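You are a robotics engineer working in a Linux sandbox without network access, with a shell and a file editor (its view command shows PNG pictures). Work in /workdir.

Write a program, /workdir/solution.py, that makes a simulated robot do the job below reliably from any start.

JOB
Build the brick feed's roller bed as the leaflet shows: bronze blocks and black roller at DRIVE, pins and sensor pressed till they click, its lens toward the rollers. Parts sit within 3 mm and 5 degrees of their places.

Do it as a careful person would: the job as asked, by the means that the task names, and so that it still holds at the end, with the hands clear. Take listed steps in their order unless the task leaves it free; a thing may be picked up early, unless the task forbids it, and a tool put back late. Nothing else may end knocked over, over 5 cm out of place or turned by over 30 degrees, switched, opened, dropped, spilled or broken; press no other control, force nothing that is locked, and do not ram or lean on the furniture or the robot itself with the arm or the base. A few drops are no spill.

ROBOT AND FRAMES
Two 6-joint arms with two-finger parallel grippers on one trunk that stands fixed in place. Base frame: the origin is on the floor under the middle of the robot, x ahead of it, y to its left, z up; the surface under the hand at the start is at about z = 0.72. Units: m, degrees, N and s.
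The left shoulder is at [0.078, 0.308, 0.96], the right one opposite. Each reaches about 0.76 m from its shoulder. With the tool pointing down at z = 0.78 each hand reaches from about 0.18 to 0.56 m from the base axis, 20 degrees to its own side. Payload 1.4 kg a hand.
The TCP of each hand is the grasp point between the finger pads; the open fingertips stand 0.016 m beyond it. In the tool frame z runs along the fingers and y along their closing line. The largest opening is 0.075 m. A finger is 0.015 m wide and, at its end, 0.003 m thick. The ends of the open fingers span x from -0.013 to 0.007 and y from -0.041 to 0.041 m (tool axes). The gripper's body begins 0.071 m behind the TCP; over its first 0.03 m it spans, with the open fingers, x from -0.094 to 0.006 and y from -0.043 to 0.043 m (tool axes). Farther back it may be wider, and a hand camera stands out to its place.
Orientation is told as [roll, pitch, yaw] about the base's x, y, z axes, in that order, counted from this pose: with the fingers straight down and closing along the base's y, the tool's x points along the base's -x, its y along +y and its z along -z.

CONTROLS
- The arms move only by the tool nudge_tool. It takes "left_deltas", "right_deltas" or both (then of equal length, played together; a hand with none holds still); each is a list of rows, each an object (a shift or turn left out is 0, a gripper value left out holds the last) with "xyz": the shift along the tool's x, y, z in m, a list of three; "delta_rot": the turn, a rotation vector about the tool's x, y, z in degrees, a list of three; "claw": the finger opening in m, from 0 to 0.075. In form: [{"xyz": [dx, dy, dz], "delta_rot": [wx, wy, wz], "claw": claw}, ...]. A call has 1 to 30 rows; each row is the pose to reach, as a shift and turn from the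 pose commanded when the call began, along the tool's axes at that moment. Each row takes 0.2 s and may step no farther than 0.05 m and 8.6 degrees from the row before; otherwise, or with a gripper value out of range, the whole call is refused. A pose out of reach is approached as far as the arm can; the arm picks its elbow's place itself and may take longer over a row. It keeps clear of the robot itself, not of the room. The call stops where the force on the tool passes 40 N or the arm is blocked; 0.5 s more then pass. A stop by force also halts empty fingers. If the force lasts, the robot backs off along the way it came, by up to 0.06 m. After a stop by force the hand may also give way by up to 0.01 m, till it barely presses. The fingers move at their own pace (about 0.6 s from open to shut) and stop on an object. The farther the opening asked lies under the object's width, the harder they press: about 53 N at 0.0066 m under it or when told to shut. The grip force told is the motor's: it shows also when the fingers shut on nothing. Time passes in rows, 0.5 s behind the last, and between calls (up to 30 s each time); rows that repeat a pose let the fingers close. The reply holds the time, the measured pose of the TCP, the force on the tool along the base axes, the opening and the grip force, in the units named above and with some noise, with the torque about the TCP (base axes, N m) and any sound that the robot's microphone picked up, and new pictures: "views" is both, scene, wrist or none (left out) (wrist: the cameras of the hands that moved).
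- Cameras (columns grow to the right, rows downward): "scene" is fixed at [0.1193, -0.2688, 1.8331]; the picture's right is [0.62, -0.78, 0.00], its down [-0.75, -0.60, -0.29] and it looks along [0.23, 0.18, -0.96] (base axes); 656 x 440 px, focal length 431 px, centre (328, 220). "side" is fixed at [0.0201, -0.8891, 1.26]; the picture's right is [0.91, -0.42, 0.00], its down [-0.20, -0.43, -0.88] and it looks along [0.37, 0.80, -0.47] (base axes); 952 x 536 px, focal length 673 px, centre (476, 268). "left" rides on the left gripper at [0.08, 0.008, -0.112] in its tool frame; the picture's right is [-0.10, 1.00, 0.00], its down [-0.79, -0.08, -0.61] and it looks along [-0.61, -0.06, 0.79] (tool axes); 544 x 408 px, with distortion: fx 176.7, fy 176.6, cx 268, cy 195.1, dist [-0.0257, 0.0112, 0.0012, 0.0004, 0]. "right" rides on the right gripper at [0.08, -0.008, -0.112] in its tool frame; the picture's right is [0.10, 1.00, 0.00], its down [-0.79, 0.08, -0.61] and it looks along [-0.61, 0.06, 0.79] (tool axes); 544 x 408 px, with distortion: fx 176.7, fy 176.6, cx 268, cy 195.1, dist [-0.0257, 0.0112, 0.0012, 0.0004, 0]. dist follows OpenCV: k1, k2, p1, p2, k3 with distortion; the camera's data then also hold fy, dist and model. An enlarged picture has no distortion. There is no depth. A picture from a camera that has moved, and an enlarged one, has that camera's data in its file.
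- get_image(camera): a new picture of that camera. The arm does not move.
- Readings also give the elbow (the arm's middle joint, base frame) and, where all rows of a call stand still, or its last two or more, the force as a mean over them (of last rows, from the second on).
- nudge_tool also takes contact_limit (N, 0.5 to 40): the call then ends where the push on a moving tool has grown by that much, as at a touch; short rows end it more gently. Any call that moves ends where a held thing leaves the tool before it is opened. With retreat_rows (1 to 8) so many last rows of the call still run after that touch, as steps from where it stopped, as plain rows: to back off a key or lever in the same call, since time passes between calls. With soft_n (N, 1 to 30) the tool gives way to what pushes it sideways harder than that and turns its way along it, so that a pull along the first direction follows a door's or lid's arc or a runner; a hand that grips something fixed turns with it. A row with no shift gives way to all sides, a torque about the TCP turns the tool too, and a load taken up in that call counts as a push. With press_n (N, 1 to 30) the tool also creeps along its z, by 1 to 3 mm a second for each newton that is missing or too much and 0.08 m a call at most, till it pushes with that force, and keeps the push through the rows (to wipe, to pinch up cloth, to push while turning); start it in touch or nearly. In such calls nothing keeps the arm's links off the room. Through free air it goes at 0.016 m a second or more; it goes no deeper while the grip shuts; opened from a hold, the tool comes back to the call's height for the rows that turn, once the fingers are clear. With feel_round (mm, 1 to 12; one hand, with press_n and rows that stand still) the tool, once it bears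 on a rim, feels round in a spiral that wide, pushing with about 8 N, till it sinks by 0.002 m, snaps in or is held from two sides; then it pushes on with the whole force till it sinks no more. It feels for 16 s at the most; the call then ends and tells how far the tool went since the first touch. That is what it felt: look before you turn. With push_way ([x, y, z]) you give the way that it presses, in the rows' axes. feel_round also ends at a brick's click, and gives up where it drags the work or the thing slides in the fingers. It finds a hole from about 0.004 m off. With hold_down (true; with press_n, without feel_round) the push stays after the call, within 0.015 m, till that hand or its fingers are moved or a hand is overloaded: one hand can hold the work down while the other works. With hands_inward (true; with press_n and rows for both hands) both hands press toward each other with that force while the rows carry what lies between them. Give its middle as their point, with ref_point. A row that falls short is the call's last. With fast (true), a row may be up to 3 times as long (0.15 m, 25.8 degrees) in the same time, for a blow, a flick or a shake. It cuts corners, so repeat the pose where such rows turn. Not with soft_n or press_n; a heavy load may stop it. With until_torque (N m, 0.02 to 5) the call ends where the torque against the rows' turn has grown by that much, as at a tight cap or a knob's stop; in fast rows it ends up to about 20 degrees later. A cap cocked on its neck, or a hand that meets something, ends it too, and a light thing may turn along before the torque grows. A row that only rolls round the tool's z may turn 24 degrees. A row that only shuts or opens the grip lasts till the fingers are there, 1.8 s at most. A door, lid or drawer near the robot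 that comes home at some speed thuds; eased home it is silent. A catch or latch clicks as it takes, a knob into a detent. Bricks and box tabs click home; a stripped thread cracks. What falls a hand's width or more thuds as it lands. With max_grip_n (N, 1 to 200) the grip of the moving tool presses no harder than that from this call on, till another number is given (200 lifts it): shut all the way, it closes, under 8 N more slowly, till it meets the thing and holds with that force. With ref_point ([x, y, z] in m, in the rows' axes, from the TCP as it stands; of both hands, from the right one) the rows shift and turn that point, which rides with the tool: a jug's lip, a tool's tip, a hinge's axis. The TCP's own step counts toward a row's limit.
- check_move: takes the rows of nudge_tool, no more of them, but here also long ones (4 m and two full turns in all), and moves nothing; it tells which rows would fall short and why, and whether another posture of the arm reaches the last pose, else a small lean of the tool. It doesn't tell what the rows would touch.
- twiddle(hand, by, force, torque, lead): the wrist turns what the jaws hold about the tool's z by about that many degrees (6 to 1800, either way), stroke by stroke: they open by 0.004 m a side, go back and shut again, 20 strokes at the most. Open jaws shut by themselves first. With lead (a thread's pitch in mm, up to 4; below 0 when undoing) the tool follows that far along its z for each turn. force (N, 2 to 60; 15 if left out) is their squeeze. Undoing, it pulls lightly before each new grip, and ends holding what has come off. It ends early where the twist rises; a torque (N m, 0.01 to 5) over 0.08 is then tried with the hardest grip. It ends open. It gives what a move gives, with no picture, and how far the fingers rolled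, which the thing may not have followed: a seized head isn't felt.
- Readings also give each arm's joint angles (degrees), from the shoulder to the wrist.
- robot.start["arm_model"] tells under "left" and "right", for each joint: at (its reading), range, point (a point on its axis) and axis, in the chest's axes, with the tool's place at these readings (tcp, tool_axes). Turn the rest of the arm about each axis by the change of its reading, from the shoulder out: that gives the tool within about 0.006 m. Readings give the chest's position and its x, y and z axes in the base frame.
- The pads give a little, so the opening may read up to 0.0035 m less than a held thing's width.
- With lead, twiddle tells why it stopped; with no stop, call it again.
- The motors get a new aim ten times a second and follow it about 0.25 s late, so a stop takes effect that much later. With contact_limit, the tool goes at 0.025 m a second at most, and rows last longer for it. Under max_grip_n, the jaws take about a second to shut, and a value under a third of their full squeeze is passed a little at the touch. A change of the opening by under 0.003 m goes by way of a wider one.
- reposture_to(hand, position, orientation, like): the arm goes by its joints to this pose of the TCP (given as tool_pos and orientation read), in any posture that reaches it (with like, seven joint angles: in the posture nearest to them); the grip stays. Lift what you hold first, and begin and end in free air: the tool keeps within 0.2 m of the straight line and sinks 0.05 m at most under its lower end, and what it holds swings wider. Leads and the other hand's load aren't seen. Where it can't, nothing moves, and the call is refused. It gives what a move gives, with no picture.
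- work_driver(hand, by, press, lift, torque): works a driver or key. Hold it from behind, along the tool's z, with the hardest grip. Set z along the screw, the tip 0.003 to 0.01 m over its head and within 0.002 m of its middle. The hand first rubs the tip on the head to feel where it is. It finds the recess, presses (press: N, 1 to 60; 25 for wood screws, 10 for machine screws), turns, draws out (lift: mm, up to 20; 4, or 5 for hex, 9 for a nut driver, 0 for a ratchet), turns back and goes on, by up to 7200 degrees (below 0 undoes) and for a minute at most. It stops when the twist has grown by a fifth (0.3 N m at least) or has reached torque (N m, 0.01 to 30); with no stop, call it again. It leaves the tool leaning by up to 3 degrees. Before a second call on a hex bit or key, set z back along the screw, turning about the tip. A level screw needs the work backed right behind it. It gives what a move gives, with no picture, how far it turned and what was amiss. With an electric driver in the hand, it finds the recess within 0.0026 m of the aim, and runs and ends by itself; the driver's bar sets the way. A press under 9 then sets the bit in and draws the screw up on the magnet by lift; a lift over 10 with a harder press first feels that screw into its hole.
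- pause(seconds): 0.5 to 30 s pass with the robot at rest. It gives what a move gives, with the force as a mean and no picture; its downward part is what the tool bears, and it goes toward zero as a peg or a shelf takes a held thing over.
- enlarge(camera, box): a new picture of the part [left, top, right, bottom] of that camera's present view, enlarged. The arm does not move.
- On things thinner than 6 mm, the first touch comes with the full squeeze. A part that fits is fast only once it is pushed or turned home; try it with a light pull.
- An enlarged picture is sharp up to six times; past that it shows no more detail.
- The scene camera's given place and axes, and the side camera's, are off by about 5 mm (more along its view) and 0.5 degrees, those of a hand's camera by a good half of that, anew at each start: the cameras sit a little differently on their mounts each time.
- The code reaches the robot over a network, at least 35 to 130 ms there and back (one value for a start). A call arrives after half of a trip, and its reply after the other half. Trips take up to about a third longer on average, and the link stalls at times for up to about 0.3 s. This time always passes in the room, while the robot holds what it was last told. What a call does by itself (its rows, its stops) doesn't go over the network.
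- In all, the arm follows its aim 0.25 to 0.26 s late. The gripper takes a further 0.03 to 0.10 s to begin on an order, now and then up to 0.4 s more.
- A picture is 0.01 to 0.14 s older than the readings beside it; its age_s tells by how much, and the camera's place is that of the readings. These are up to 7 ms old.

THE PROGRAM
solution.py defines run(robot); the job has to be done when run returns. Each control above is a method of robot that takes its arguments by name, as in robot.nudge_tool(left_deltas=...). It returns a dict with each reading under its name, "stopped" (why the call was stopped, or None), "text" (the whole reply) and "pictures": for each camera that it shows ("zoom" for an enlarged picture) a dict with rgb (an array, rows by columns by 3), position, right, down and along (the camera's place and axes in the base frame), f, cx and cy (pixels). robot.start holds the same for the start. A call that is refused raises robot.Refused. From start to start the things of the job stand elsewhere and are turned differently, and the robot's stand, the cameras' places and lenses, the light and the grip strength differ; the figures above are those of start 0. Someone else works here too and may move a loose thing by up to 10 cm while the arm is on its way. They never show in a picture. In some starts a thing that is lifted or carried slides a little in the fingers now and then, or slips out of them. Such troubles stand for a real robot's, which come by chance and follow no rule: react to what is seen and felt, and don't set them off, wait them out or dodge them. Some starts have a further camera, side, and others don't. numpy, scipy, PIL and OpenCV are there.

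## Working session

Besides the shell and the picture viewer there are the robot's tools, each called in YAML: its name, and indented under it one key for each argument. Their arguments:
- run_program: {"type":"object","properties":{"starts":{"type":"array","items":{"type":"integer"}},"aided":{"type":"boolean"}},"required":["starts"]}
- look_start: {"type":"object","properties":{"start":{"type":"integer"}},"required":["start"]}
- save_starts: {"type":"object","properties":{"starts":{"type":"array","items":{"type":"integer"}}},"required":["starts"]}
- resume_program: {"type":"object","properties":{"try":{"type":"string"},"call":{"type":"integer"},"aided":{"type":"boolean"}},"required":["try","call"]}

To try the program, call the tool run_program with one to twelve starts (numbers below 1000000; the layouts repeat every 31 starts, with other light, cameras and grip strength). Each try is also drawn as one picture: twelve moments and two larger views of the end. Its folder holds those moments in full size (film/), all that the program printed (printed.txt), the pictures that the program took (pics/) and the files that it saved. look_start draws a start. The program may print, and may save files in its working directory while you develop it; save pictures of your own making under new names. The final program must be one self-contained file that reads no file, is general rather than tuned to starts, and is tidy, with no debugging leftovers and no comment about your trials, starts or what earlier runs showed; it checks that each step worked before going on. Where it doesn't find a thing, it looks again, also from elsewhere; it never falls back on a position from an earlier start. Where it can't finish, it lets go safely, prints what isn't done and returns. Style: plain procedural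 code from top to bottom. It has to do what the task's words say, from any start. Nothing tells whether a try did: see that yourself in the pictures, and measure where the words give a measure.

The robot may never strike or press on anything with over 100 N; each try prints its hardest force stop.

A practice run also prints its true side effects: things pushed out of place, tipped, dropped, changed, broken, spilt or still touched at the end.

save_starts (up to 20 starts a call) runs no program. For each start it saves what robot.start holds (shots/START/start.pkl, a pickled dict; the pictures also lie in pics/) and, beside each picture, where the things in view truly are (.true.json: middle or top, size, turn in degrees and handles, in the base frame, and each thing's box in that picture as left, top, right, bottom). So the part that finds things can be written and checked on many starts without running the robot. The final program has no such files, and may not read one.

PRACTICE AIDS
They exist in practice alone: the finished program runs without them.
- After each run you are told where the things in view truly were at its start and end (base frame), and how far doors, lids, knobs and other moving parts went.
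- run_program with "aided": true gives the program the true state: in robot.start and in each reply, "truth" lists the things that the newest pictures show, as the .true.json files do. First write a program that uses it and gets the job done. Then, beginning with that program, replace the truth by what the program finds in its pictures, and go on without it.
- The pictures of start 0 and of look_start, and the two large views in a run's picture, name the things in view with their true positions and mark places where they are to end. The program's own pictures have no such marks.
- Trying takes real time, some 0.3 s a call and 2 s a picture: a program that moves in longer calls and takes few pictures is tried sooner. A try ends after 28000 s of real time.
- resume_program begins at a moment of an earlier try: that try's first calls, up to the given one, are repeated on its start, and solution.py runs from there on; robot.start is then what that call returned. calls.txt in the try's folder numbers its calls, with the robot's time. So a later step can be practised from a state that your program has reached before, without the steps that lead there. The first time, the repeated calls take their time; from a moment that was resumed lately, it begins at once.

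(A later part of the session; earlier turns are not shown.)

```bash
cd /workdir; cat src/geo.py src/see.py
```

```text
import itertools

import cv2
import numpy as np
from scipy.spatial import ConvexHull
from scipy.spatial.transform import Rotation

MM = 0.001
DEG = np.pi / 180
EX, EY, EZ = np.eye(3)


# ------------------------------------------------------------------ poses

def pose(position=(0, 0, 0), axes=np.eye(3)):
    T = np.eye(4)
    T[:3, :3], T[:3, 3] = axes, position
    return T


def turn(axis, degrees):
    return pose(axes=Rotation.from_rotvec(np.asarray(axis, float) * degrees * DEG).as_matrix())


def shift(x=0.0, y=0.0, z=0.0):
    """A shift given in millimetres."""
    return pose(np.array([x, y, z], float) * MM)


def inverse(T):
    return pose(-T[:3, :3].T @ T[:3, 3], T[:3, :3].T)


def carry(T, points):
    return np.asarray(points) @ T[:3, :3].T + T[:3, 3]


def twist_pose(twist):
    return pose(twist[:3], Rotation.from_rotvec(twist[3:]).as_matrix())


def pose_twist(T):
    return np.r_[T[:3, 3], Rotation.from_matrix(T[:3, :3]).as_rotvec()]


def unit(v):
    return v / (np.linalg.norm(v, axis=-1, keepdims=True) + 1e-12)


# ------------------------------------------------------------------ shapes (in millimetres)

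def box(x, y, z):
    return np.array(list(itertools.product(x, y, z)), float)


def rod(profile, axis=2, at=(0, 0, 0), sides=24):
    """A turned piece from (place along the axis, radius) pairs."""
    a = np.arange(sides) * 2 * np.pi / sides
    points = np.vstack([np.c_[r * np.cos(a), r * np.sin(a), np.full(sides, h)] for h, r in profile])
    return np.roll(points, axis + 1, axis=1) + at


def ring(x, y, z, radius, sides=12):
    a = np.arange(sides + 1) * 2 * np.pi / sides
    return np.c_[x + radius * np.cos(a), y + radius * np.sin(a), np.full(sides + 1, z)]


def depth_in(shape, points):
    """Distance of points from each convex piece of a shape; below zero inside."""
    return np.maximum.reduceat(points @ shape["planes"][:, :3].T + shape["planes"][:, 3], shape["first"], axis=1)


def make_shape(pieces, lines=(), step=2.0, edges=True):
    """Convex pieces and drawn lines, with sample points along every edge that can show."""
    planes, first, rows = [], [], []
    for piece in pieces:
        hull = ConvexHull(piece * MM)
        first.append(sum(map(len, planes)))
        planes.append(hull.equations[np.unique(np.round(hull.equations, 5), axis=0, return_index=True)[1]])
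        for face, others in enumerate(hull.neighbors if edges else ()):
            for corner, other in enumerate(others):
                n1, n2 = hull.equations[face, :3], hull.equations[other, :3]
                if other > face and n1 @ n2 < 0.9999:
                    rows.append((*hull.points[np.delete(hull.simplices[face], corner)], n1, n2, False))
    for line in lines:
        rows += [(a * MM, b * MM, EZ, EZ, True) for a, b in zip(line[:-1], line[1:])]
    shape = {"planes": np.vstack(planes), "first": np.array(first), "pieces": [p * MM for p in pieces]}
    corners = np.vstack(shape["pieces"])
    shape["middle"] = (corners.min(0) + corners.max(0)) / 2
    shape["radius"] = np.linalg.norm(corners - shape["middle"], axis=1).max()
    if not edges:
        return shape
    samples = []
    for a, b, n1, n2, drawn in rows:
        count = max(1, int(np.linalg.norm(b - a) / (step * MM)))
        samples += [np.r_[a + (b - a) * (k + 0.5) / count, unit(b - a), n1, n2, drawn] for k in range(count)]
    s = np.array(samples)
    points, tangent, n1, n2, drawn = s[:, :3], s[:, 3:6], s[:, 6:9], s[:, 9:12], s[:, 12] > 0
    rounded = (n1 * n2).sum(1) > np.cos(33 * DEG)
    across = np.cross(tangent, n1)
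    filled = sum(depth_in(shape, points + 0.2 * MM * (np.cos(a) * n1 + np.sin(a) * across)).min(1) < 0
                 for a in (np.arange(16) + 0.31) * np.pi / 8)
    keep = drawn | np.where(rounded, filled <= 8, (filled != 8) & (filled < 15))
    shape.update(points=points[keep], tangent=tangent[keep], n1=n1[keep], n2=n2[keep], rounded=(rounded & ~drawn)[keep])
    return shape


def joined(things, origin):
    """One shape, told at the pose origin, from several (shape, pose) things."""
    placed = [(shape, inverse(origin) @ T) for shape, T in things]
    whole = make_shape([carry(T, piece) / MM for shape, T in placed for piece in shape["pieces"]], edges=False)
    whole.update({key: np.vstack([shape[key] @ T[:3, :3].T for shape, T in placed]) for key in ("tangent", "n1", "n2")})
    return dict(whole, points=np.vstack([carry(T, shape["points"]) for shape, T in placed]), rounded=np.hstack([shape["rounded"] for shape, _ in placed]))


def hidden(eye, points, things):
    """Which points one of the (shape, pose) things hides from the eye."""
    out = np.zeros(len(points), bool)
    for shape, T in things:
        back = inverse(T)
        e, p = carry(back, eye), carry(back, points)
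        way = unit(e - p)
        to_middle = shape["middle"] - p
        near = np.flatnonzero(~out & (np.linalg.norm(np.cross(to_middle, way), axis=1) < shape["radius"]))
        if not len(near):
            continue
        normal, offset = shape["planes"][:, :3], shape["planes"][:, 3] + 0.05 * MM
        gap, rate = (p[near] + 0.4 * MM * way[near]) @ normal.T + offset, (e - p[near]) @ normal.T
        t = -gap / np.where(np.abs(rate) < 1e-12, 1e-12, rate)
        enter = np.maximum.reduceat(np.where(rate < 0, t, 0), shape["first"], axis=1)
        leave = np.minimum.reduceat(np.where(rate >= 0, t, 1), shape["first"], axis=1)
        out[near] = (np.maximum(enter, 0) < np.minimum(leave, 1)).any(1)
    return out


# ------------------------------------------------------------------ pictures

def camera_pose(picture):
    u, _, vt = np.linalg.svd(np.c_[picture["right"], picture["down"], picture["along"]])
    return pose(picture["position"], u @ vt)


def make_view(picture, T=None):
    """A picture with the pose T that its camera is believed to have."""
    return {"rgb": picture["rgb"], "T": camera_pose(picture) if T is None else T, "dist": picture.get("dist"),
            "f": np.array([picture["f"], picture.get("fy", picture["f"])]),
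            "c": np.array([picture["cx"], picture["cy"]]) - 0.5, "memo": {}}


def project(view, points):
    q = carry(inverse(view["T"]), points)
    xy = q[..., :2] / np.maximum(q[..., 2:], 1e-3)
    if view["dist"] is not None:
        k1, k2, p1, p2 = view["dist"][:4]
        x, y = np.moveaxis(np.clip(xy, -3, 3), -1, 0)
        r2 = x * x + y * y
        radial = 1 + k1 * r2 + k2 * r2 * r2
        xy = np.stack([x * radial + 2 * p1 * x * y + p2 * (r2 + 2 * x * x),
                       y * radial + p1 * (r2 + 2 * y * y) + 2 * p2 * x * y], -1)
    return xy * view["f"] + view["c"]


def on_level(view, pixels, z):
    """Where the rays through pixels of an undistorted view meet the level z."""
    xy = (np.asarray(pixels, float) - view["c"]) / view["f"]
    rays = np.concatenate([xy, np.ones_like(xy[..., :1])], -1) @ view["T"][:3, :3].T
    return view["T"][:3, 3] + rays * (z - view["T"][2, 3]) / rays[..., 2:]


def in_view(view, uv, margin=3):
    h, w = view["rgb"].shape[:2]
    return (uv[..., 0] > margin) & (uv[..., 0] < w - 1 - margin) & (uv[..., 1] > margin) & (uv[..., 1] < h - 1 - margin)


def sample(image, uv):
    uv = uv.astype(np.float32)
    return cv2.remap(image, uv[..., 0], uv[..., 1], cv2.INTER_LINEAR, borderMode=cv2.BORDER_REPLICATE)


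def tones(view):
    """The picture on a scale where dark and bright edges weigh alike."""
    if "tones" not in view["memo"]:
        view["memo"]["tones"] = 100 * np.log(cv2.GaussianBlur(view["rgb"].astype(np.float32), (0, 0), 0.7) + 60)
    return view["memo"]["tones"]


def edge_distances(view):
    """For each of 12 directions, how far each pixel is from an edge that runs that way."""
    if "edges" not in view["memo"]:
        image = tones(view)
        gx, gy = cv2.Sobel(image, cv2.CV_32F, 1, 0) / 8, cv2.Sobel(image, cv2.CV_32F, 0, 1) / 8
        angle = 0.5 * np.arctan2(2 * (gx * gy).mean(2), (gx * gx - gy * gy).mean(2))
        size = np.sqrt((gx * gx + gy * gy).mean(2))
        floor = max(1.2, 2.6 * np.median(size))
        thin = cv2.Canny((50 * size * np.cos(angle)).astype(np.int16), (50 * size * np.sin(angle)).astype(np.int16),
                         50 * floor, 75 * floor, L2gradient=True) > 0
        maps = [cv2.distanceTransform((~(thin & (np.abs(np.sin(angle - k * np.pi / 12)) < 0.29))).astype(np.uint8),
                                      cv2.DIST_L2, 3) for k in range(12)]
        view["memo"]["edges"] = np.minimum(np.array(maps), 100)
        view["memo"]["floor"] = floor
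    return view["memo"]["edges"]


def outline(view, shape, T, others, most=600):
    """The visible edge points of a shape at T: their indices, pixels, picture normals and pixel motion per twist."""
    eye = view["T"][:3, 3]
    to_eye = carry(inverse(T), eye) - shape["points"]
    show = ~shape["rounded"] | ((to_eye * shape["n1"]).sum(1) * (to_eye * shape["n2"]).sum(1) < 0)
    show &= np.abs((unit(to_eye) * shape["tangent"]).sum(1)) < 0.97
    world = carry(T, shape["points"])
    show &= in_view(view, project(view, world)) & ((world - eye) @ view["T"][:3, 2] > 0.02)
    index = np.flatnonzero(show)
    if len(index) > 3 * most:
        index = np.sort(np.random.default_rng(0).choice(index, 3 * most, replace=False))
    index = index[~hidden(eye, world[index], [(shape, T)] + list(others))]
    index = index[np.linspace(0, len(index) - 1, min(most, len(index))).astype(int)]
    local, world = shape["points"][index], world[index]
    uv = project(view, world)
    slope = np.stack([(project(view, world + 1e-4 * axis) - uv) / 1e-4 for axis in T[:3, :3].T], -1)
    along = unit(np.einsum("nij,nj->ni", slope, shape["tangent"][index]))
    return {"index": index, "uv": uv, "normal": np.c_[-along[:, 1], along[:, 0]], "local": local,
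            "motion": np.concatenate([slope, np.cross(local[:, None, :], slope)], 2)}


def edge_offsets(view, line, reach):
    """Offsets and strengths of the edges found along each normal of an outline."""
    edge_distances(view)
    steps = np.arange(-reach - 1, reach + 1.1, 0.5)
    normal = line["normal"]
    grid = line["uv"][:, None, :] + steps[None, :, None] * normal[:, None, :]
    along = np.c_[normal[:, 1], -normal[:, 0]][:, None, :]
    profile = sum(sample(tones(view), grid + k * along) for k in (-1.0, 0.0, 1.0)) / 3
    size = np.sqrt(((profile[:, 2:] - profile[:, :-2]) ** 2).mean(2))
    a, b, c = size[:, :-2], size[:, 1:-1], size[:, 2:]
    peak = (b >= a) & (b > c) & (b > view["memo"]["floor"])
    offset = steps[2:-2] + 0.25 * (a - c) / np.minimum(a - 2 * b + c, -1e-6) * peak
    return offset, peak * b / (b + 4)


def search_pose(view, shape, T, spread, others, rng, count=1500):
    """A coarse search round T, among twists of covariance spread, for the pose whose edges lie on the picture's."""
    maps = edge_distances(view)
    line = outline(view, shape, T, others, 260)
    if len(line["uv"]) < 12:
        return T
    root = np.linalg.cholesky(spread + 1e-14 * np.eye(6))
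    way = np.round(np.arctan2(line["normal"][:, 1], line["normal"][:, 0]) / (np.pi / 12)).astype(int) % 12
    reach = np.einsum("nij,jk->nik", line["motion"], root)
    size = np.sqrt((reach ** 2).sum((1, 2)).mean())
    h, w = maps.shape[1:]
    tries = rng.normal(size=(count, 6)) * 1.2
    tries[0] = 0
    metric = np.einsum("nij,nik->jk", reach, reach) / len(reach)
    values, axes = np.linalg.eigh(metric)
    width = max(size / 3, 1.5)
    while True:
        twists = tries @ root.T
        moved = line["local"] @ Rotation.from_rotvec(twists[:, 3:]).as_matrix().transpose(0, 2, 1) + twists[:, None, :3]
        uv = np.round(project(view, carry(T, moved))).astype(int)
        gap = maps[way, np.clip(uv[..., 1], 0, h - 1), np.clip(uv[..., 0], 0, w - 1)]
        score = (in_view(view, uv, 0) / (1 + (gap / width) ** 2)).mean(1) - 0.003 * (tries ** 2).sum(1)
        order = np.argsort(-score)
        if width <= 1.5:
            return T @ twist_pose(twists[order[0]])
        best = tries[order[:count // 25]]
        width = max(width * 0.7, 1.49)
        jitter = rng.normal(size=(count, 6)) * np.minimum(0.45, 0.8 * width / np.sqrt(np.maximum(values, 1e-9))) @ axes.T
        jitter[:len(best)] = 0
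        tries = np.tile(best, (25, 1)) + jitter


def refine_pose(views, shape, T, centre, spread, others, widths=(2.5, 1.5, 1.0, 0.7)):
    """Pulls the edges of a shape onto those of the views. Gives the pose, its covariance and the share of edges met."""
    prior = np.linalg.inv(spread + 1e-14 * np.eye(6))
    share, cover = 0.0, spread
    for width in widths:
        lines = [(view, outline(view, shape, T, others)) for view in views]
        lines = [(view, line) for view, line in lines if len(line["uv"]) > 5]
        if not lines:
            return T, spread, 0.0
        J = np.vstack([np.einsum("ni,nij->nj", line["normal"], line["motion"]) for _, line in lines])
        offset, strength = map(np.vstack, zip(*[edge_offsets(view, line, int(3 * width) + 1) for view, line in lines]))
        back, step = pose_twist(inverse(T) @ centre), np.zeros(6)
        for _ in range(6):
            weight = strength * np.exp(-0.5 * ((offset - (J @ step)[:, None]) / width) ** 2)
            total = weight.sum(1)
            aim = (weight * offset).sum(1) / (total + 1e-9)
            trust = total / (total + 0.15) / width ** 2 * min(0.5, 40 / len(J) ** 0.85)
            cover = np.linalg.inv(J.T @ (J * trust[:, None]) + prior)
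            step = cover @ (J.T @ (trust * aim) + prior @ back)
        T = T @ twist_pose(step)
        share = float((total > 0.15).mean())
    return T, cover, share


def locate(view, shape, T, spread, others=(), rounds=2):
    """The pose of a shape that is expected at T, as the best of a few searches."""
    found = [refine_pose([view], shape, T, T, spread, others)]
    for seed in range(rounds):
        start = search_pose(view, shape, T, spread, others, np.random.default_rng(seed))
        found.append(refine_pose([view], shape, start, T, spread, others))
    prior = np.linalg.inv(spread + 1e-14 * np.eye(6))
    away = [pose_twist(inverse(T) @ f[0]) for f in found]
    return found[int(np.argmax([f[2] - 0.002 * a @ prior @ a for f, a in zip(found, away)]))]


def spread_of(mm, degrees):
    return np.diag(np.r_[np.broadcast_to(mm, 3) * MM, np.broadcast_to(degrees, 3) * DEG] ** 2)


def spread_in(spread, source, target):
    """A covariance of twists at the pose source, told at the pose target."""
    T = inverse(target) @ source
    R = T[:3, :3]
    A = np.block([[R, np.cross(T[:3, 3], R.T).T], [np.zeros((3, 3)), R]])
    return A @ spread @ A.T


def stitch(tiles):
    """One view from enlarged pictures of a camera that stood still."""
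    views = [make_view(tile) for tile in tiles]
    T, f = views[0]["T"], views[0]["f"]
    maps = [np.diag([*f, 1]) @ T[:3, :3].T @ v["T"][:3, :3] @ np.linalg.inv([[v["f"][0], 0, v["c"][0]], [0, v["f"][1], v["c"][1]], [0, 0, 1]])
            for v in views]
    h, w = views[0]["rgb"].shape[:2]
    corners = np.vstack([cv2.perspectiveTransform(np.float64([[(0, 0), (w - 1, h - 1)]]), H)[0] for H in maps])
    low = corners.min(0)
    size = tuple(np.ceil(corners.max(0) - low).astype(int))
    inside = np.pad(np.ones((h - 4, w - 4), np.float32), 2)
    total, weight = 0.0, 1e-6
    for v, H in zip(views, maps):
        H = np.array([[1, 0, -low[0]], [0, 1, -low[1]], [0, 0, 1]]) @ H
        share = cv2.warpPerspective(inside, H, size)[..., None]
        total, weight = total + share * cv2.warpPerspective(v["rgb"], H, size, flags=cv2.INTER_CUBIC), weight + share
    return {"rgb": np.round(total / weight).astype(np.uint8), "T": T, "f": f, "c": -low, "dist": None, "memo": {}}
```

```bash
cd /workdir; cat src/arm.py src/things.py src/survey.py
```

```text
# ------------------------------------------------------------------ the arms' geometry (joint angles in degrees)

SIDE = {"left": 1, "right": -1}
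DOWN = np.diag([-1.0, 1.0, -1.0])
LOWEST = np.array([-100, -60, 14, -86, 8, -114])
HIGHEST = np.array([100, 110, 165, 86, 172, 114])
UPPER_ARM, FOREARM = 0.264, np.hypot(0.245, 0.06)


def chain(hand, q):
    """The tool's pose, the Jacobian per degree and the weight's torque on each joint."""
    s = SIDE[hand]
    points = np.c_[[0.06, 0.08, 0.08, 0.325, 0.325, 0.325], np.full(6, 0.3 * s), [0.92, 0.96, 1.224, 1.284, 1.21, 1.17]]
    axes = np.array([-s * EZ, EY, EY, EY, s * EX, s * EZ])
    T = np.eye(4)
    for k, angle in enumerate(q - np.array([0, 0, 90, 90, 90, 0])):
        step = pose(points[k]) @ turn(axes[k], angle) @ pose(-points[k])
        points[k], axes[k], T = carry(T, points[k]), T[:3, :3] @ axes[k], T @ step
    T = T @ pose((0.281, 0.3 * s, 1.0437), DOWN)
    masses = [(1, points[1:3].mean(0), 1.2), (2, points[2:4].mean(0), 1.0), (3, points[4], 0.45), (5, carry(T, (-0.04, 0, -0.1)), 0.9)]
    weight = [sum(np.cross(c - points[j], -9.8 * m * EZ) @ axes[j] for k, c, m in masses if k >= j) for j in range(6)]
    return T, np.vstack([np.cross(axes, T[:3, 3] - points).T, axes.T]) * DEG, np.array(weight)


def joints_for(hand, T):
    """The joint angles for one or many tool poses, and how much longer the arm could stretch."""
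    s = SIDE[hand]
    x, z = T[..., :3, 0], T[..., :3, 2]
    w = T[..., :3, 3] - 0.1663 * z - 0.044 * x - (0.06, 0.3 * s, 0.96)
    swing = np.arctan2(w[..., 1], w[..., 0])
    out = np.stack([np.cos(swing), np.sin(swing), 0 * swing], -1)
    aside = np.arcsin(np.clip(np.cross(out, z)[..., 2], -1, 1))
    pitch = np.arctan2((z * out).sum(-1), z[..., 2]) % (2 * np.pi)
    r, h = (w * out).sum(-1) - 0.02 - 0.074 * np.sin(pitch), w[..., 2] - 0.074 * np.cos(pitch)
    span = np.hypot(r, h)
    bend = np.arccos(np.clip((span ** 2 - UPPER_ARM ** 2 - FOREARM ** 2) / (2 * UPPER_ARM * FOREARM), -1, 1))
    shoulder = np.arctan2(r, h) - np.arctan2(FOREARM * np.sin(bend), UPPER_ARM + FOREARM * np.cos(bend))
    elbow = bend + np.arctan2(0.06, 0.245)
    x0 = np.cos(pitch)[..., None] * out - np.sin(pitch)[..., None] * EZ
    roll = np.arctan2((x * np.cross(z, x0)).sum(-1), (x * x0).sum(-1))
    q = np.stack([-s * swing, shoulder, elbow, pitch - shoulder - elbow, np.pi / 2 + s * aside, -s * roll], -1)
    return q / DEG, UPPER_ARM + FOREARM - span


def read_pose(reading, hand):
    return pose(reading[hand + "_tool_pos"], Rotation.from_euler("xyz", reading[hand + "_orientation"], degrees=True).as_matrix() @ DOWN)


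def read_joints(reading, hand):
    """The joint readings, with their rounding evened out by the finer reading of the tool's place."""
    q = np.delete(reading[hand + "_joint angles"], 2)
    T, J, _ = chain(hand, q)
    J = J[:3] / MM
    return q + J.T @ np.linalg.solve(J @ J.T + 4 * np.eye(3), (reading[hand + "_tool_pos"] - T[:3, 3]) / MM)


# ------------------------------------------------------------------ the frame and the parts

BENCH = 0.72
WALL_TOP = 56.0


def frame_shape():
    pieces = [box((-81.6, 81.6), (-134.5, 134.5), (0, 6.2)), box((86, 118), (-15.8, 15.8), (0, 49.9)), box((89, 115.3), (-13.45, 13.45), (49.9, 59.8))]
    holes = []
    for x in (-70, 70):
        wall = (x - 5.95, x + 5.95)
        pieces.append(box(wall, (-134.5, 134.5), (6.2, 29.9)))
        for a, b in ((-134.5, -102.3), (-77.7, -42.3), (-17.7, 17.7), (42.3, 77.7), (102.3, 134.5)):
            pieces.append(np.vstack([box(wall, (a, b), (29.9, WALL_TOP - 1.95)),
                                     box(wall, (a + 1.35 * (a > -134), b - 1.35 * (b < 134)), (WALL_TOP,))]))
        for side in (-1, 1):
            holes.append(ring(x, 121.9 * side, WALL_TOP, 3.5))
            pieces.append(rod([(WALL_TOP, 2.95), (61, 2.95), (63.3, 1.3)], at=(x, 60 * side, 0), sides=12))
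    return make_shape(pieces, holes)


def block_shape():
    pieces = [box((-4.28, 4.28), (-9.17, 9.17), (-12.75, -0.35))]
    for side in (-1, 1):
        for end, across in ((12, (-6.42, 6.42)), (15, (6.42, 9.17)), (15, (-9.17, -6.42))):
            pieces.append(np.vstack([box((4.28 * side, end * side), across, (-12.75, 9.75)), box((6.15 * side, end * side), across, (12.75,))]))
    return make_shape(pieces, step=1.0)


def roller_shape(pulley):
    pieces = [rod([(-56, 17.2), (-55, 18), (55, 18), (56, 17.2)], 0, sides=36)]
    for side in (-1, 1):
        pieces += [rod([(56 * side, 16), (59.5 * side, 16)], 0), rod([(59.5 * side, 4), (82.5 * side, 4)], 0, sides=16)]
    return make_shape(pieces + [rod([(83, 14), (95, 14)], 0)] * pulley)


FRAME = frame_shape()
BLOCK = block_shape()
BAR = make_shape([box((-134.8, 134.8), (-8.05, 8.05), (-4.9, 4.9))], [ring(x, 0, z, 3.4) for x in (-121.9, -60, 60, 121.9) for z in (-4.9, 4.9)])
PIN = make_shape([rod([(-8.3, 7.85), (5.1, 7.85), (8.3, 6.65)]), rod([(-8.3, 2.85), (-24.2, 2.85), (-28, 1.5)], sides=12)], step=1.0)
SENSOR = make_shape([box((-9.75, 9.75), (-9.85, 9.85), (-20.6, 20.6)), rod([(9.75, 6), (12.75, 6)], 0, (0, 0, 9.5))], step=1.0)
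HOLDER = make_shape([box((-84.5, 84.5), (-11.5, 11.5), (-11, 11))])

UPRIGHT, OVER = np.eye(4), turn(EX, 180)
ON_FACE, ON_END = turn(EX, 90), turn(EY, 90)
BLOCK_RESTS = [UPRIGHT, OVER, ON_FACE, ON_END]
SENSOR_RESTS = [UPRIGHT, ON_FACE, inverse(ON_FACE), inverse(ON_END), OVER, turn(EY, 83)]

# For each kind: its shape, the colours of its pieces, the ways it can rest, how many there are, its half width
# and how high its wooden stand holds it (mm).
KINDS = {
    "holder": dict(shape=HOLDER, colours=["wood"], rests=[UPRIGHT], count=1, half=11),
    "drive roller": dict(shape=roller_shape(1), colours=["black", "black", "steel", "black", "steel", "bronze"], rests=[UPRIGHT], count=1, half=18, stand=2),
    "steel roller": dict(shape=roller_shape(0), colours=["steel"] * 5, rests=[UPRIGHT], count=3, half=18, stand=2),
    "bar": dict(shape=BAR, colours=["yellow"], rests=[UPRIGHT], count=2, half=8, stand=8),
    "sensor": dict(shape=SENSOR, colours=["grey", "red"], rests=SENSOR_RESTS, count=1, half=10),
    "pin": dict(shape=PIN, colours=["red", "steel"], rests=[turn(EY, a) for a in (90, 0, 180, 25, 50, 115)], count=4, half=8),
    "bronze block": dict(shape=BLOCK, colours=["bronze"] * 7, rests=BLOCK_RESTS, count=2, half=9),
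    "nylon block": dict(shape=BLOCK, colours=["white"] * 7, rests=BLOCK_RESTS, count=6, half=9),
}


# How a kind can be held: the closing axis, the width there, and spots (place, how far the fingertips reach past it, cost).
BLOCK_SPOTS = [((0, 0, 9), 6, 0.05), ((0, 0, 6), 6, 0), ((0, 0, -6), 6, 0.1), ((0, 0, 0), 3, 0.15), ((0, 0, 3), -3, 1.0)]
HOLDS = {
    "block": [(EX, 30, BLOCK_SPOTS), (EY, 18.5, BLOCK_SPOTS)],
    "roller": [(EY, 36, [((0, 0, 0), 9, 0), ((18, 0, 0), 9, 0.3), ((-18, 0, 0), 9, 0.3)])],
    "bar": [(EY, 16, [((x, 0, 0), depth, abs(x) / 150 + (4 - depth) / 20) for x in (0, 20, -20, 60, -60) for depth in (4, 1.5, -1)])],
    "pin": [(EY, 16, [((0, 0, 0), 5.5, 0), ((0, 0, 0), 3, 0.1), ((0, 0, 3), 3.5, 0.15), ((0, 0, 0), 0.5, 0.7)]),
            (EY, 6, [((0, 0, -18), 4, 0.8)]), (EZ, 36, [((0, 0, -10), 5, 0.8), ((0, 0, -10), 3, 1.0)])],
    "sensor": [(EY, 20, [((0, 0, 9), 7, 0), ((0, 0, 13), 6, 0.1), ((0, 0, 0), 5, 0.15), ((0, 0, -10), 6, 0.1)]),
               (EX, 20, [((0, 0, -10), 6, 0.2), ((0, 0, -14), 5, 0.3)]), (EX, 23, [((1.5, 0, 9.5), 6, 0.6)])],
}


def family(name):
    return name.split()[-1]


def corners_of(shape, T):
    return carry(T, np.vstack(shape["pieces"]))


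def resting(shape, T, level):
    """The pose T, raised or lowered until the shape stands on the level."""
    return pose(EZ * (level - corners_of(shape, T)[:, 2].min())) @ T


def solids(things):
    return [(thing["shape"], thing["T"]) for thing in things]


def of_kind(things, name):
    return [thing for thing in things if thing["kind"] == name]


def near_any(T, things, millimetres):
    return any(np.linalg.norm(thing["T"][:3, 3] - T[:3, 3]) < millimetres * MM for thing in things)


def without(things, one):
    return [thing for thing in things if thing is not one]


# ------------------------------------------------------------------ finding things in a view

AREA = box((170, 835), (-640, 480), (1000 * BENCH,)) * MM
WORLD = {"things": [], "built": [], "bench colour": {}, "shunned": [], "mirages": [], "snapped": False}


def silhouette(view, things, grow=0):
    mask = np.zeros(view["rgb"].shape[:2], np.uint8)
    for shape, T in things:
        for piece in shape["pieces"]:
            points = carry(T, piece)
            if ((points - view["T"][:3, 3]) @ view["T"][:3, 2]).min() > 0.01:
                cv2.fillConvexPoly(mask, cv2.convexHull(np.round(16 * project(view, points)).astype(np.int32)), 1, shift=4)
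    return grown(mask, grow)


def disc(radius):
    return cv2.getStructuringElement(cv2.MORPH_ELLIPSE, (2 * int(round(radius)) + 1,) * 2)


def grown(mask, radius):
    return cv2.dilate(mask.astype(np.uint8), disc(radius)) > 0


def pixels_per_mm(view, point):
    return view["f"][0] * MM / max((point - view["T"][:3, 3]) @ view["T"][:3, 2], 0.05)


def bench_scale(view):
    return pixels_per_mm(view, on_level(view, np.array(view["rgb"].shape[1::-1]) / 2, BENCH))


def over_bench(view):
    """The pixels that look at the work area."""
    spots = on_level(view, np.indices(view["rgb"].shape[1::-1], np.float32).T, BENCH)
    return ((spots[..., :2] > AREA.min(0)[:2]) & (spots[..., :2] < AREA.max(0)[:2])).all(2) & ((spots - view["T"][:3, 3]) @ view["T"][:3, 2] > 0)


def crop(view, shape, T, margin):
    """The part of a view round a shape, with a margin in millimetres."""
    uv, border = project(view, corners_of(shape, T)), margin * pixels_per_mm(view, T[:3, 3]) + 8
    h, w = view["rgb"].shape[:2]
    (x0, y0), (x1, y1) = np.clip(uv.min(0) - border, 0, (w - 16, h - 16)).astype(int), np.clip(uv.max(0) + border, 16, (w, h)).astype(int)
    return dict(view, rgb=view["rgb"][y0:max(y1, y0 + 16), x0:max(x1, x0 + 16)], c=view["c"] - (x0, y0), memo={})


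def smooth_patches(view):
    """Labels of the patches that no edge crosses; 0 marks the edges."""
    image = cv2.GaussianBlur(tones(view), (0, 0), 1.0)
    slope = np.sqrt((cv2.Sobel(image, cv2.CV_32F, 1, 0) ** 2 + cv2.Sobel(image, cv2.CV_32F, 0, 1) ** 2).max(2)) / 8
    edges = (slope > max(0.8, 3 * np.median(slope[slope > 0]))).astype(np.uint8)
    return cv2.connectedComponents(1 - cv2.morphologyEx(edges, cv2.MORPH_CLOSE, disc(2)), connectivity=4)[1]


def colour_masks(view, camera):
    """Which pixels have which colour, judged against the green of the bench. Glare counts as bench."""
    if "masks" not in view["memo"]:
        image = np.log(cv2.GaussianBlur(view["rgb"].astype(np.float32), (0, 0), 0.8) + 8)
        u, v, light = image[..., 0] - image[..., 1], image[..., 2] - image[..., 1], image.mean(2)
        if camera not in WORLD["bench colour"]:
            green = (u < -0.03) & (v < -0.03) & (light > 3)
            WORLD["bench colour"][camera] = np.median(u[green]), np.median(v[green])
        u, v = u - WORLD["bench colour"][camera][0], v - WORLD["bench colour"][camera][1]
        green = (np.abs(u) < 0.065) & (v > -0.14) & (v < 0.08)
        patches = smooth_patches(view)
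        greenness = np.bincount(patches.ravel(), green.ravel()) / np.maximum(np.bincount(patches.ravel()), 1)
        share, total = (cv2.GaussianBlur(a[::8, ::8].astype(np.float32), (0, 0), 10) for a in (green, green * light))
        light -= cv2.resize((total + 1e-4 * np.median(light)) / (share + 1e-4), light.shape[::-1])
        bench = green | (patches > 0) & (greenness > 0.15)[patches] & (u < 0.25) & ((light > (-0.15 if camera == "scene" else 0.6)) | (u < 0.1))
        plain = ~bench & (u > 0) & (u < 0.25) & (v > -0.06) & (v < 0.27)
        view["memo"]["masks"] = {
            "bench": bench, "steel": plain, "frame": plain & (v > 0.1) & (light > -0.3), "black": plain & (light < -0.15),
            "grey": plain & (u > 0.11) & (v > 0.08) | (light < -0.6) & (u < 0.25) & (v > -0.06),
            "white": plain & (u > 0.1) & ((v < 0.095) & (light > -0.5) | (view["rgb"].min(2) > 215)),
            "wood": (u > 0.23) & (u < 0.55) & (v < 0.01) & (v > -0.36), "red": (u > 0.4) & (v > -0.1),
            "yellow": (u > 0.18) & (u < 0.42) & (v < -0.38), "bronze": (u > 0.22) & (u < 0.75) & (v < -0.3), "cloth": (u > 0.62) & (v < -0.3)}
    return view["memo"]["masks"]


def find_frame(view, masks):
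    """The frame's pose as the view tells it, or None."""
    cells = np.stack(np.meshgrid(np.arange(0.25, 0.85, 0.005), np.arange(-0.5, 0.45, 0.005), [BENCH + 0.03], indexing="ij"), -1)[:, :, 0]
    grey = sample(masks["frame"].astype(np.float32), project(view, cells))
    x, y = np.mgrid[-40:41, -40:41] * 5.0
    tries = []
    for yaw in range(-90, 90, 6):
        a, b = np.abs(x * np.cos(yaw * DEG) + y * np.sin(yaw * DEG)), np.abs(y * np.cos(yaw * DEG) - x * np.sin(yaw * DEG))
        fit = cv2.filter2D(grey, -1, 2.0 * ((a < 78) & (b < 135)) - ((a < 100) & (b < 157)), borderType=cv2.BORDER_CONSTANT)
        tries.append((fit.max(), yaw, cells.reshape(-1, 3)[fit.argmax()]))
    _, yaw, middle = max(tries, key=lambda t: t[0])
    T = pose((*middle[:2], BENCH)) @ turn(EZ, yaw)
    view = crop(view, FRAME, T, 70)
    found = [locate(view, FRAME, T @ turn(EZ, flip), spread_of(7, (0.5, 0.5, 3)), rounds=4) for flip in (0, 180)]
    T, _, share = max(found, key=lambda f: f[2])
    return T if share > 0.6 else None


def stencil(view, kind, T, window, scale):
    """For each colour of a kind, where it shows in a scaled window of the view."""
    low, size = window
    names = sorted(set(kind["colours"]))
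    labels = np.zeros(size[::-1], np.uint8)
    pieces = [carry(T, piece) for piece in kind["shape"]["pieces"]]
    for k in np.argsort([-np.linalg.norm(piece.mean(0) - view["T"][:3, 3]) for piece in pieces]):
        hull = cv2.convexHull(np.round(16 * ((project(view, pieces[k]) - low) * scale - 0.5)).astype(np.int32))
        cv2.fillConvexPoly(labels, hull, names.index(kind["colours"][k]) + 1, shift=4)
    return {name: (labels == k + 1).astype(np.float32) for k, name in enumerate(names)}


def match_rests(view, masks, kind, seed):
    """For each way of resting, the pose near the pixel seed whose outline covers most of the right colours."""
    shape = kind["shape"]
    middle = on_level(view, seed, BENCH + kind["half"] * MM)
    reach = (shape["radius"] + np.linalg.norm(shape["middle"])) / MM
    per_mm = pixels_per_mm(view, middle)
    step = max(0.8, reach / 50)
    scale, half, play = 1 / (step * per_mm), int(1.3 * reach / step), int(0.75 * reach / step)
    to_window = np.array([[scale, 0, half + play - 0.5 - scale * seed[0]], [0, scale, half + play - 0.5 - scale * seed[1]]])
    gain = {name: 2 * cv2.warpAffine(masks[name].view(np.uint8), to_window, (2 * (half + play),) * 2).astype(np.float32) - 1
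            for name in kind["colours"]}
    best = []
    for rest in kind["rests"]:
        tries = []
        for yaw in np.arange(0, 360 if len(set(kind["colours"])) > 1 or shape is BLOCK else 180, min(10.0, 300 / reach)):
            T = resting(shape, pose(middle) @ turn(EZ, yaw) @ rest, BENCH + 0.7 * kind.get("stand", 0) * MM)
            T[:3, 3] = on_level(view, seed, T[2, 3])
            drawn = stencil(view, kind, T, (seed - half / scale, (2 * half,) * 2), scale)
            fit = sum(cv2.matchTemplate(gain[name], drawn[name], cv2.TM_CCORR) * (1 + 3 * (name != kind["colours"][0]) * (name != "steel"))
                      for name in drawn)
            T[:3, 3] = on_level(view, seed + (np.array(cv2.minMaxLoc(fit)[3]) - play) / scale, T[2, 3])
            tries.append((fit.max(), fit.max() / sum(d.sum() for d in drawn.values()), T))
        best.append(max(tries, key=lambda t: t[0]))
    return [(gained / max(b[0] for b in best), filled, T) for gained, filled, T in best if filled > 0.25]


def set_down(view, shape, T, others):
    """Slides a pose along the line of sight until the shape lies on something; None if nothing would hold it."""
    way = view["T"][:3, 3] - T[:3, 3]
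    body = shape["pieces"][0] if shape is PIN else np.vstack([*shape["pieces"], shape["points"][::5]])

    def sunk(lift):
        points = carry(pose(way / way[2] * lift * MM) @ T, body)
        return min([points[:, 2].min() - BENCH + 1.5 * MM] + [depth_in(other, carry(inverse(at), points)).min() for other, at in others]) < -2 * MM

    lift = next((lift for lift in range(90) if not sunk(lift)), 0)
    return pose(way / way[2] * (lift + 2 * (lift > 0)) * MM) @ T if sunk(lift - 12) else None


def ray_spread(view, T, aside, along, tilt, yaw):
    """The covariance of a pose that is less sure along the line of sight (millimetres and degrees)."""
    way = np.r_[unit(view["T"][:3, 3] - T[:3, 3]), 0, 0, 0] * along * MM
    return spread_in(spread_of((aside, aside, 0.5), (tilt, tilt, yaw)) + np.outer(way, way), pose(T[:3, 3]), T)


def fit_at(view, masks, name, seed, others):
    """The thing of a kind that best explains the view near the pixel seed, or None."""
    kind, fits = KINDS[name], []
    shape, reach = kind["shape"], kind["shape"]["radius"] / MM
    for gained, filled, T in match_rests(view, masks, kind, seed):
        askew = np.abs(T[2, :3]).max() < 0.99
        usual = 0.06 * (T[2, 2] > 0.9) * (shape is not PIN) - 0.04 * askew
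        T = set_down(view, shape, T, others) if gained > 0.7 else None
        if T is not None:
            spread = ray_spread(view, T, max(1.5, reach / 30), 1 + 0.4 * kind.get("stand", 0) + 2 * askew, 1 + 7 * askew, min(6, 200 / reach))
            T, _, share = locate(crop(view, shape, T, 25), shape, T, spread, others, 1 + (reach > 60))
            fits.append((share + 0.5 * gained + usual, {"kind": name, "shape": shape, "T": T, "sure": share + 0.5 * min(filled, 0.8)}))
    return max(fits, key=lambda f: f[0])[1] if fits else None


def find_kind(view, masks, name, count, others, least):
    """Up to count things of a kind that the masks show, the surest first."""
    kind, masks, found = KINDS[name], dict(masks), []
    per_mm = bench_scale(view)
    size = int(1.3 * kind["half"] * per_mm) | 1
    length = int(max(size, kind["shape"]["radius"] / MM * per_mm)) | 1
    colour = masks[kind["colours"][0]].astype(np.float32)
    dense = cv2.blur(colour, (size, size))
    merit = (dense > 0.5) * (2 + 3 * dense + 2 * cv2.blur(colour, (length, length)) - 6 * cv2.blur(colour, (4 * length, 4 * length)))
    for _ in range(count + 20):
        _, top, _, seed = cv2.minMaxLoc(merit)
        if top <= 0 or sum(thing["sure"] > 1.15 for thing in found) >= count:
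            break
        cv2.circle(merit, seed, max(size, length // 3), 0, -1)
        thing = fit_at(view, masks, name, np.array(seed, float), others + solids(found))
        if thing and thing["sure"] > least:
            found.append(thing)
            covered = silhouette(view, solids([thing]), per_mm)
            merit[covered] = 0
            masks.update({key: masks[key] & ~covered for key in kind["colours"]})
    return sorted(found, key=lambda thing: -thing["sure"])[:count]


def large_areas(view, masks, blind):
    """The pixels of the leaflets and of cloth."""
    per_mm = bench_scale(view) / 2
    areas, inside = [], over_bench(view)
    for mask, least, sides in ((masks["white"] & inside, 30, 4), (masks["cloth"], 15, 8)):
        small = cv2.morphologyEx((mask & ~blind)[::2, ::2].astype(np.uint8), cv2.MORPH_CLOSE, disc(2 * per_mm))
        cv2.drawContours(small, cv2.findContours(small, cv2.RETR_EXTERNAL, cv2.CHAIN_APPROX_SIMPLE)[0], -1, 1, -1)
        whole = np.zeros_like(small)
        for contour in cv2.findContours(cv2.morphologyEx(small, cv2.MORPH_OPEN, disc(least * per_mm)), cv2.RETR_EXTERNAL, cv2.CHAIN_APPROX_SIMPLE)[0]:
            hull = cv2.convexHull(contour)
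            simple = [cv2.approxPolyN(hull, n) for n in range(sides, min(len(hull), 9))]
            cv2.fillConvexPoly(whole, next((p for p in simple if cv2.contourArea(p) < 1.03 * cv2.contourArea(hull)), hull), 1)
        areas.append(cv2.resize(cv2.dilate(whole, disc(1)), mask.shape[::-1], interpolation=cv2.INTER_NEAREST) > 0)
    return areas


def find_things(view, camera, wanted, known, blind, mirages=()):
    """The wanted things {kind: count} in a view, apart from the known ones, from mirages and from the blind pixels."""
    masks = colour_masks(view, camera)
    paper, cloth = large_areas(view, masks, blind)
    free = over_bench(view) & ~(blind | paper | cloth)
    free &= ~silhouette(view, solids(t for t in known if t["kind"] not in ("frame", "holder")), 2)
    on_frame = silhouette(view, solids(t for t in known if t["kind"] == "frame"), 2)
    found = []
    for bleed, (name, count) in itertools.product((0, 6), wanted.items()):
        count -= sum(thing["kind"] == name for thing in found)
        if count > 0:
            real = free & ~silhouette(view, solids(of_kind(mirages, name)), 2)
            left = {key: masks[key] & real & ~(on_frame & (key in ("steel", "black", "grey") and not bleed)) for key in KINDS[name]["colours"]}
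            if bleed:
                left = {key: grown(mask, bleed * bench_scale(view)) & real & (mask | ~masks["bench"]) for key, mask in left.items()}
            new = find_kind(view, left, name, count, solids(known + found), 1.0 if bleed else 0.78)
            found += new
            if name != "holder":
                free &= ~silhouette(view, solids(new), 2)
    return found
```

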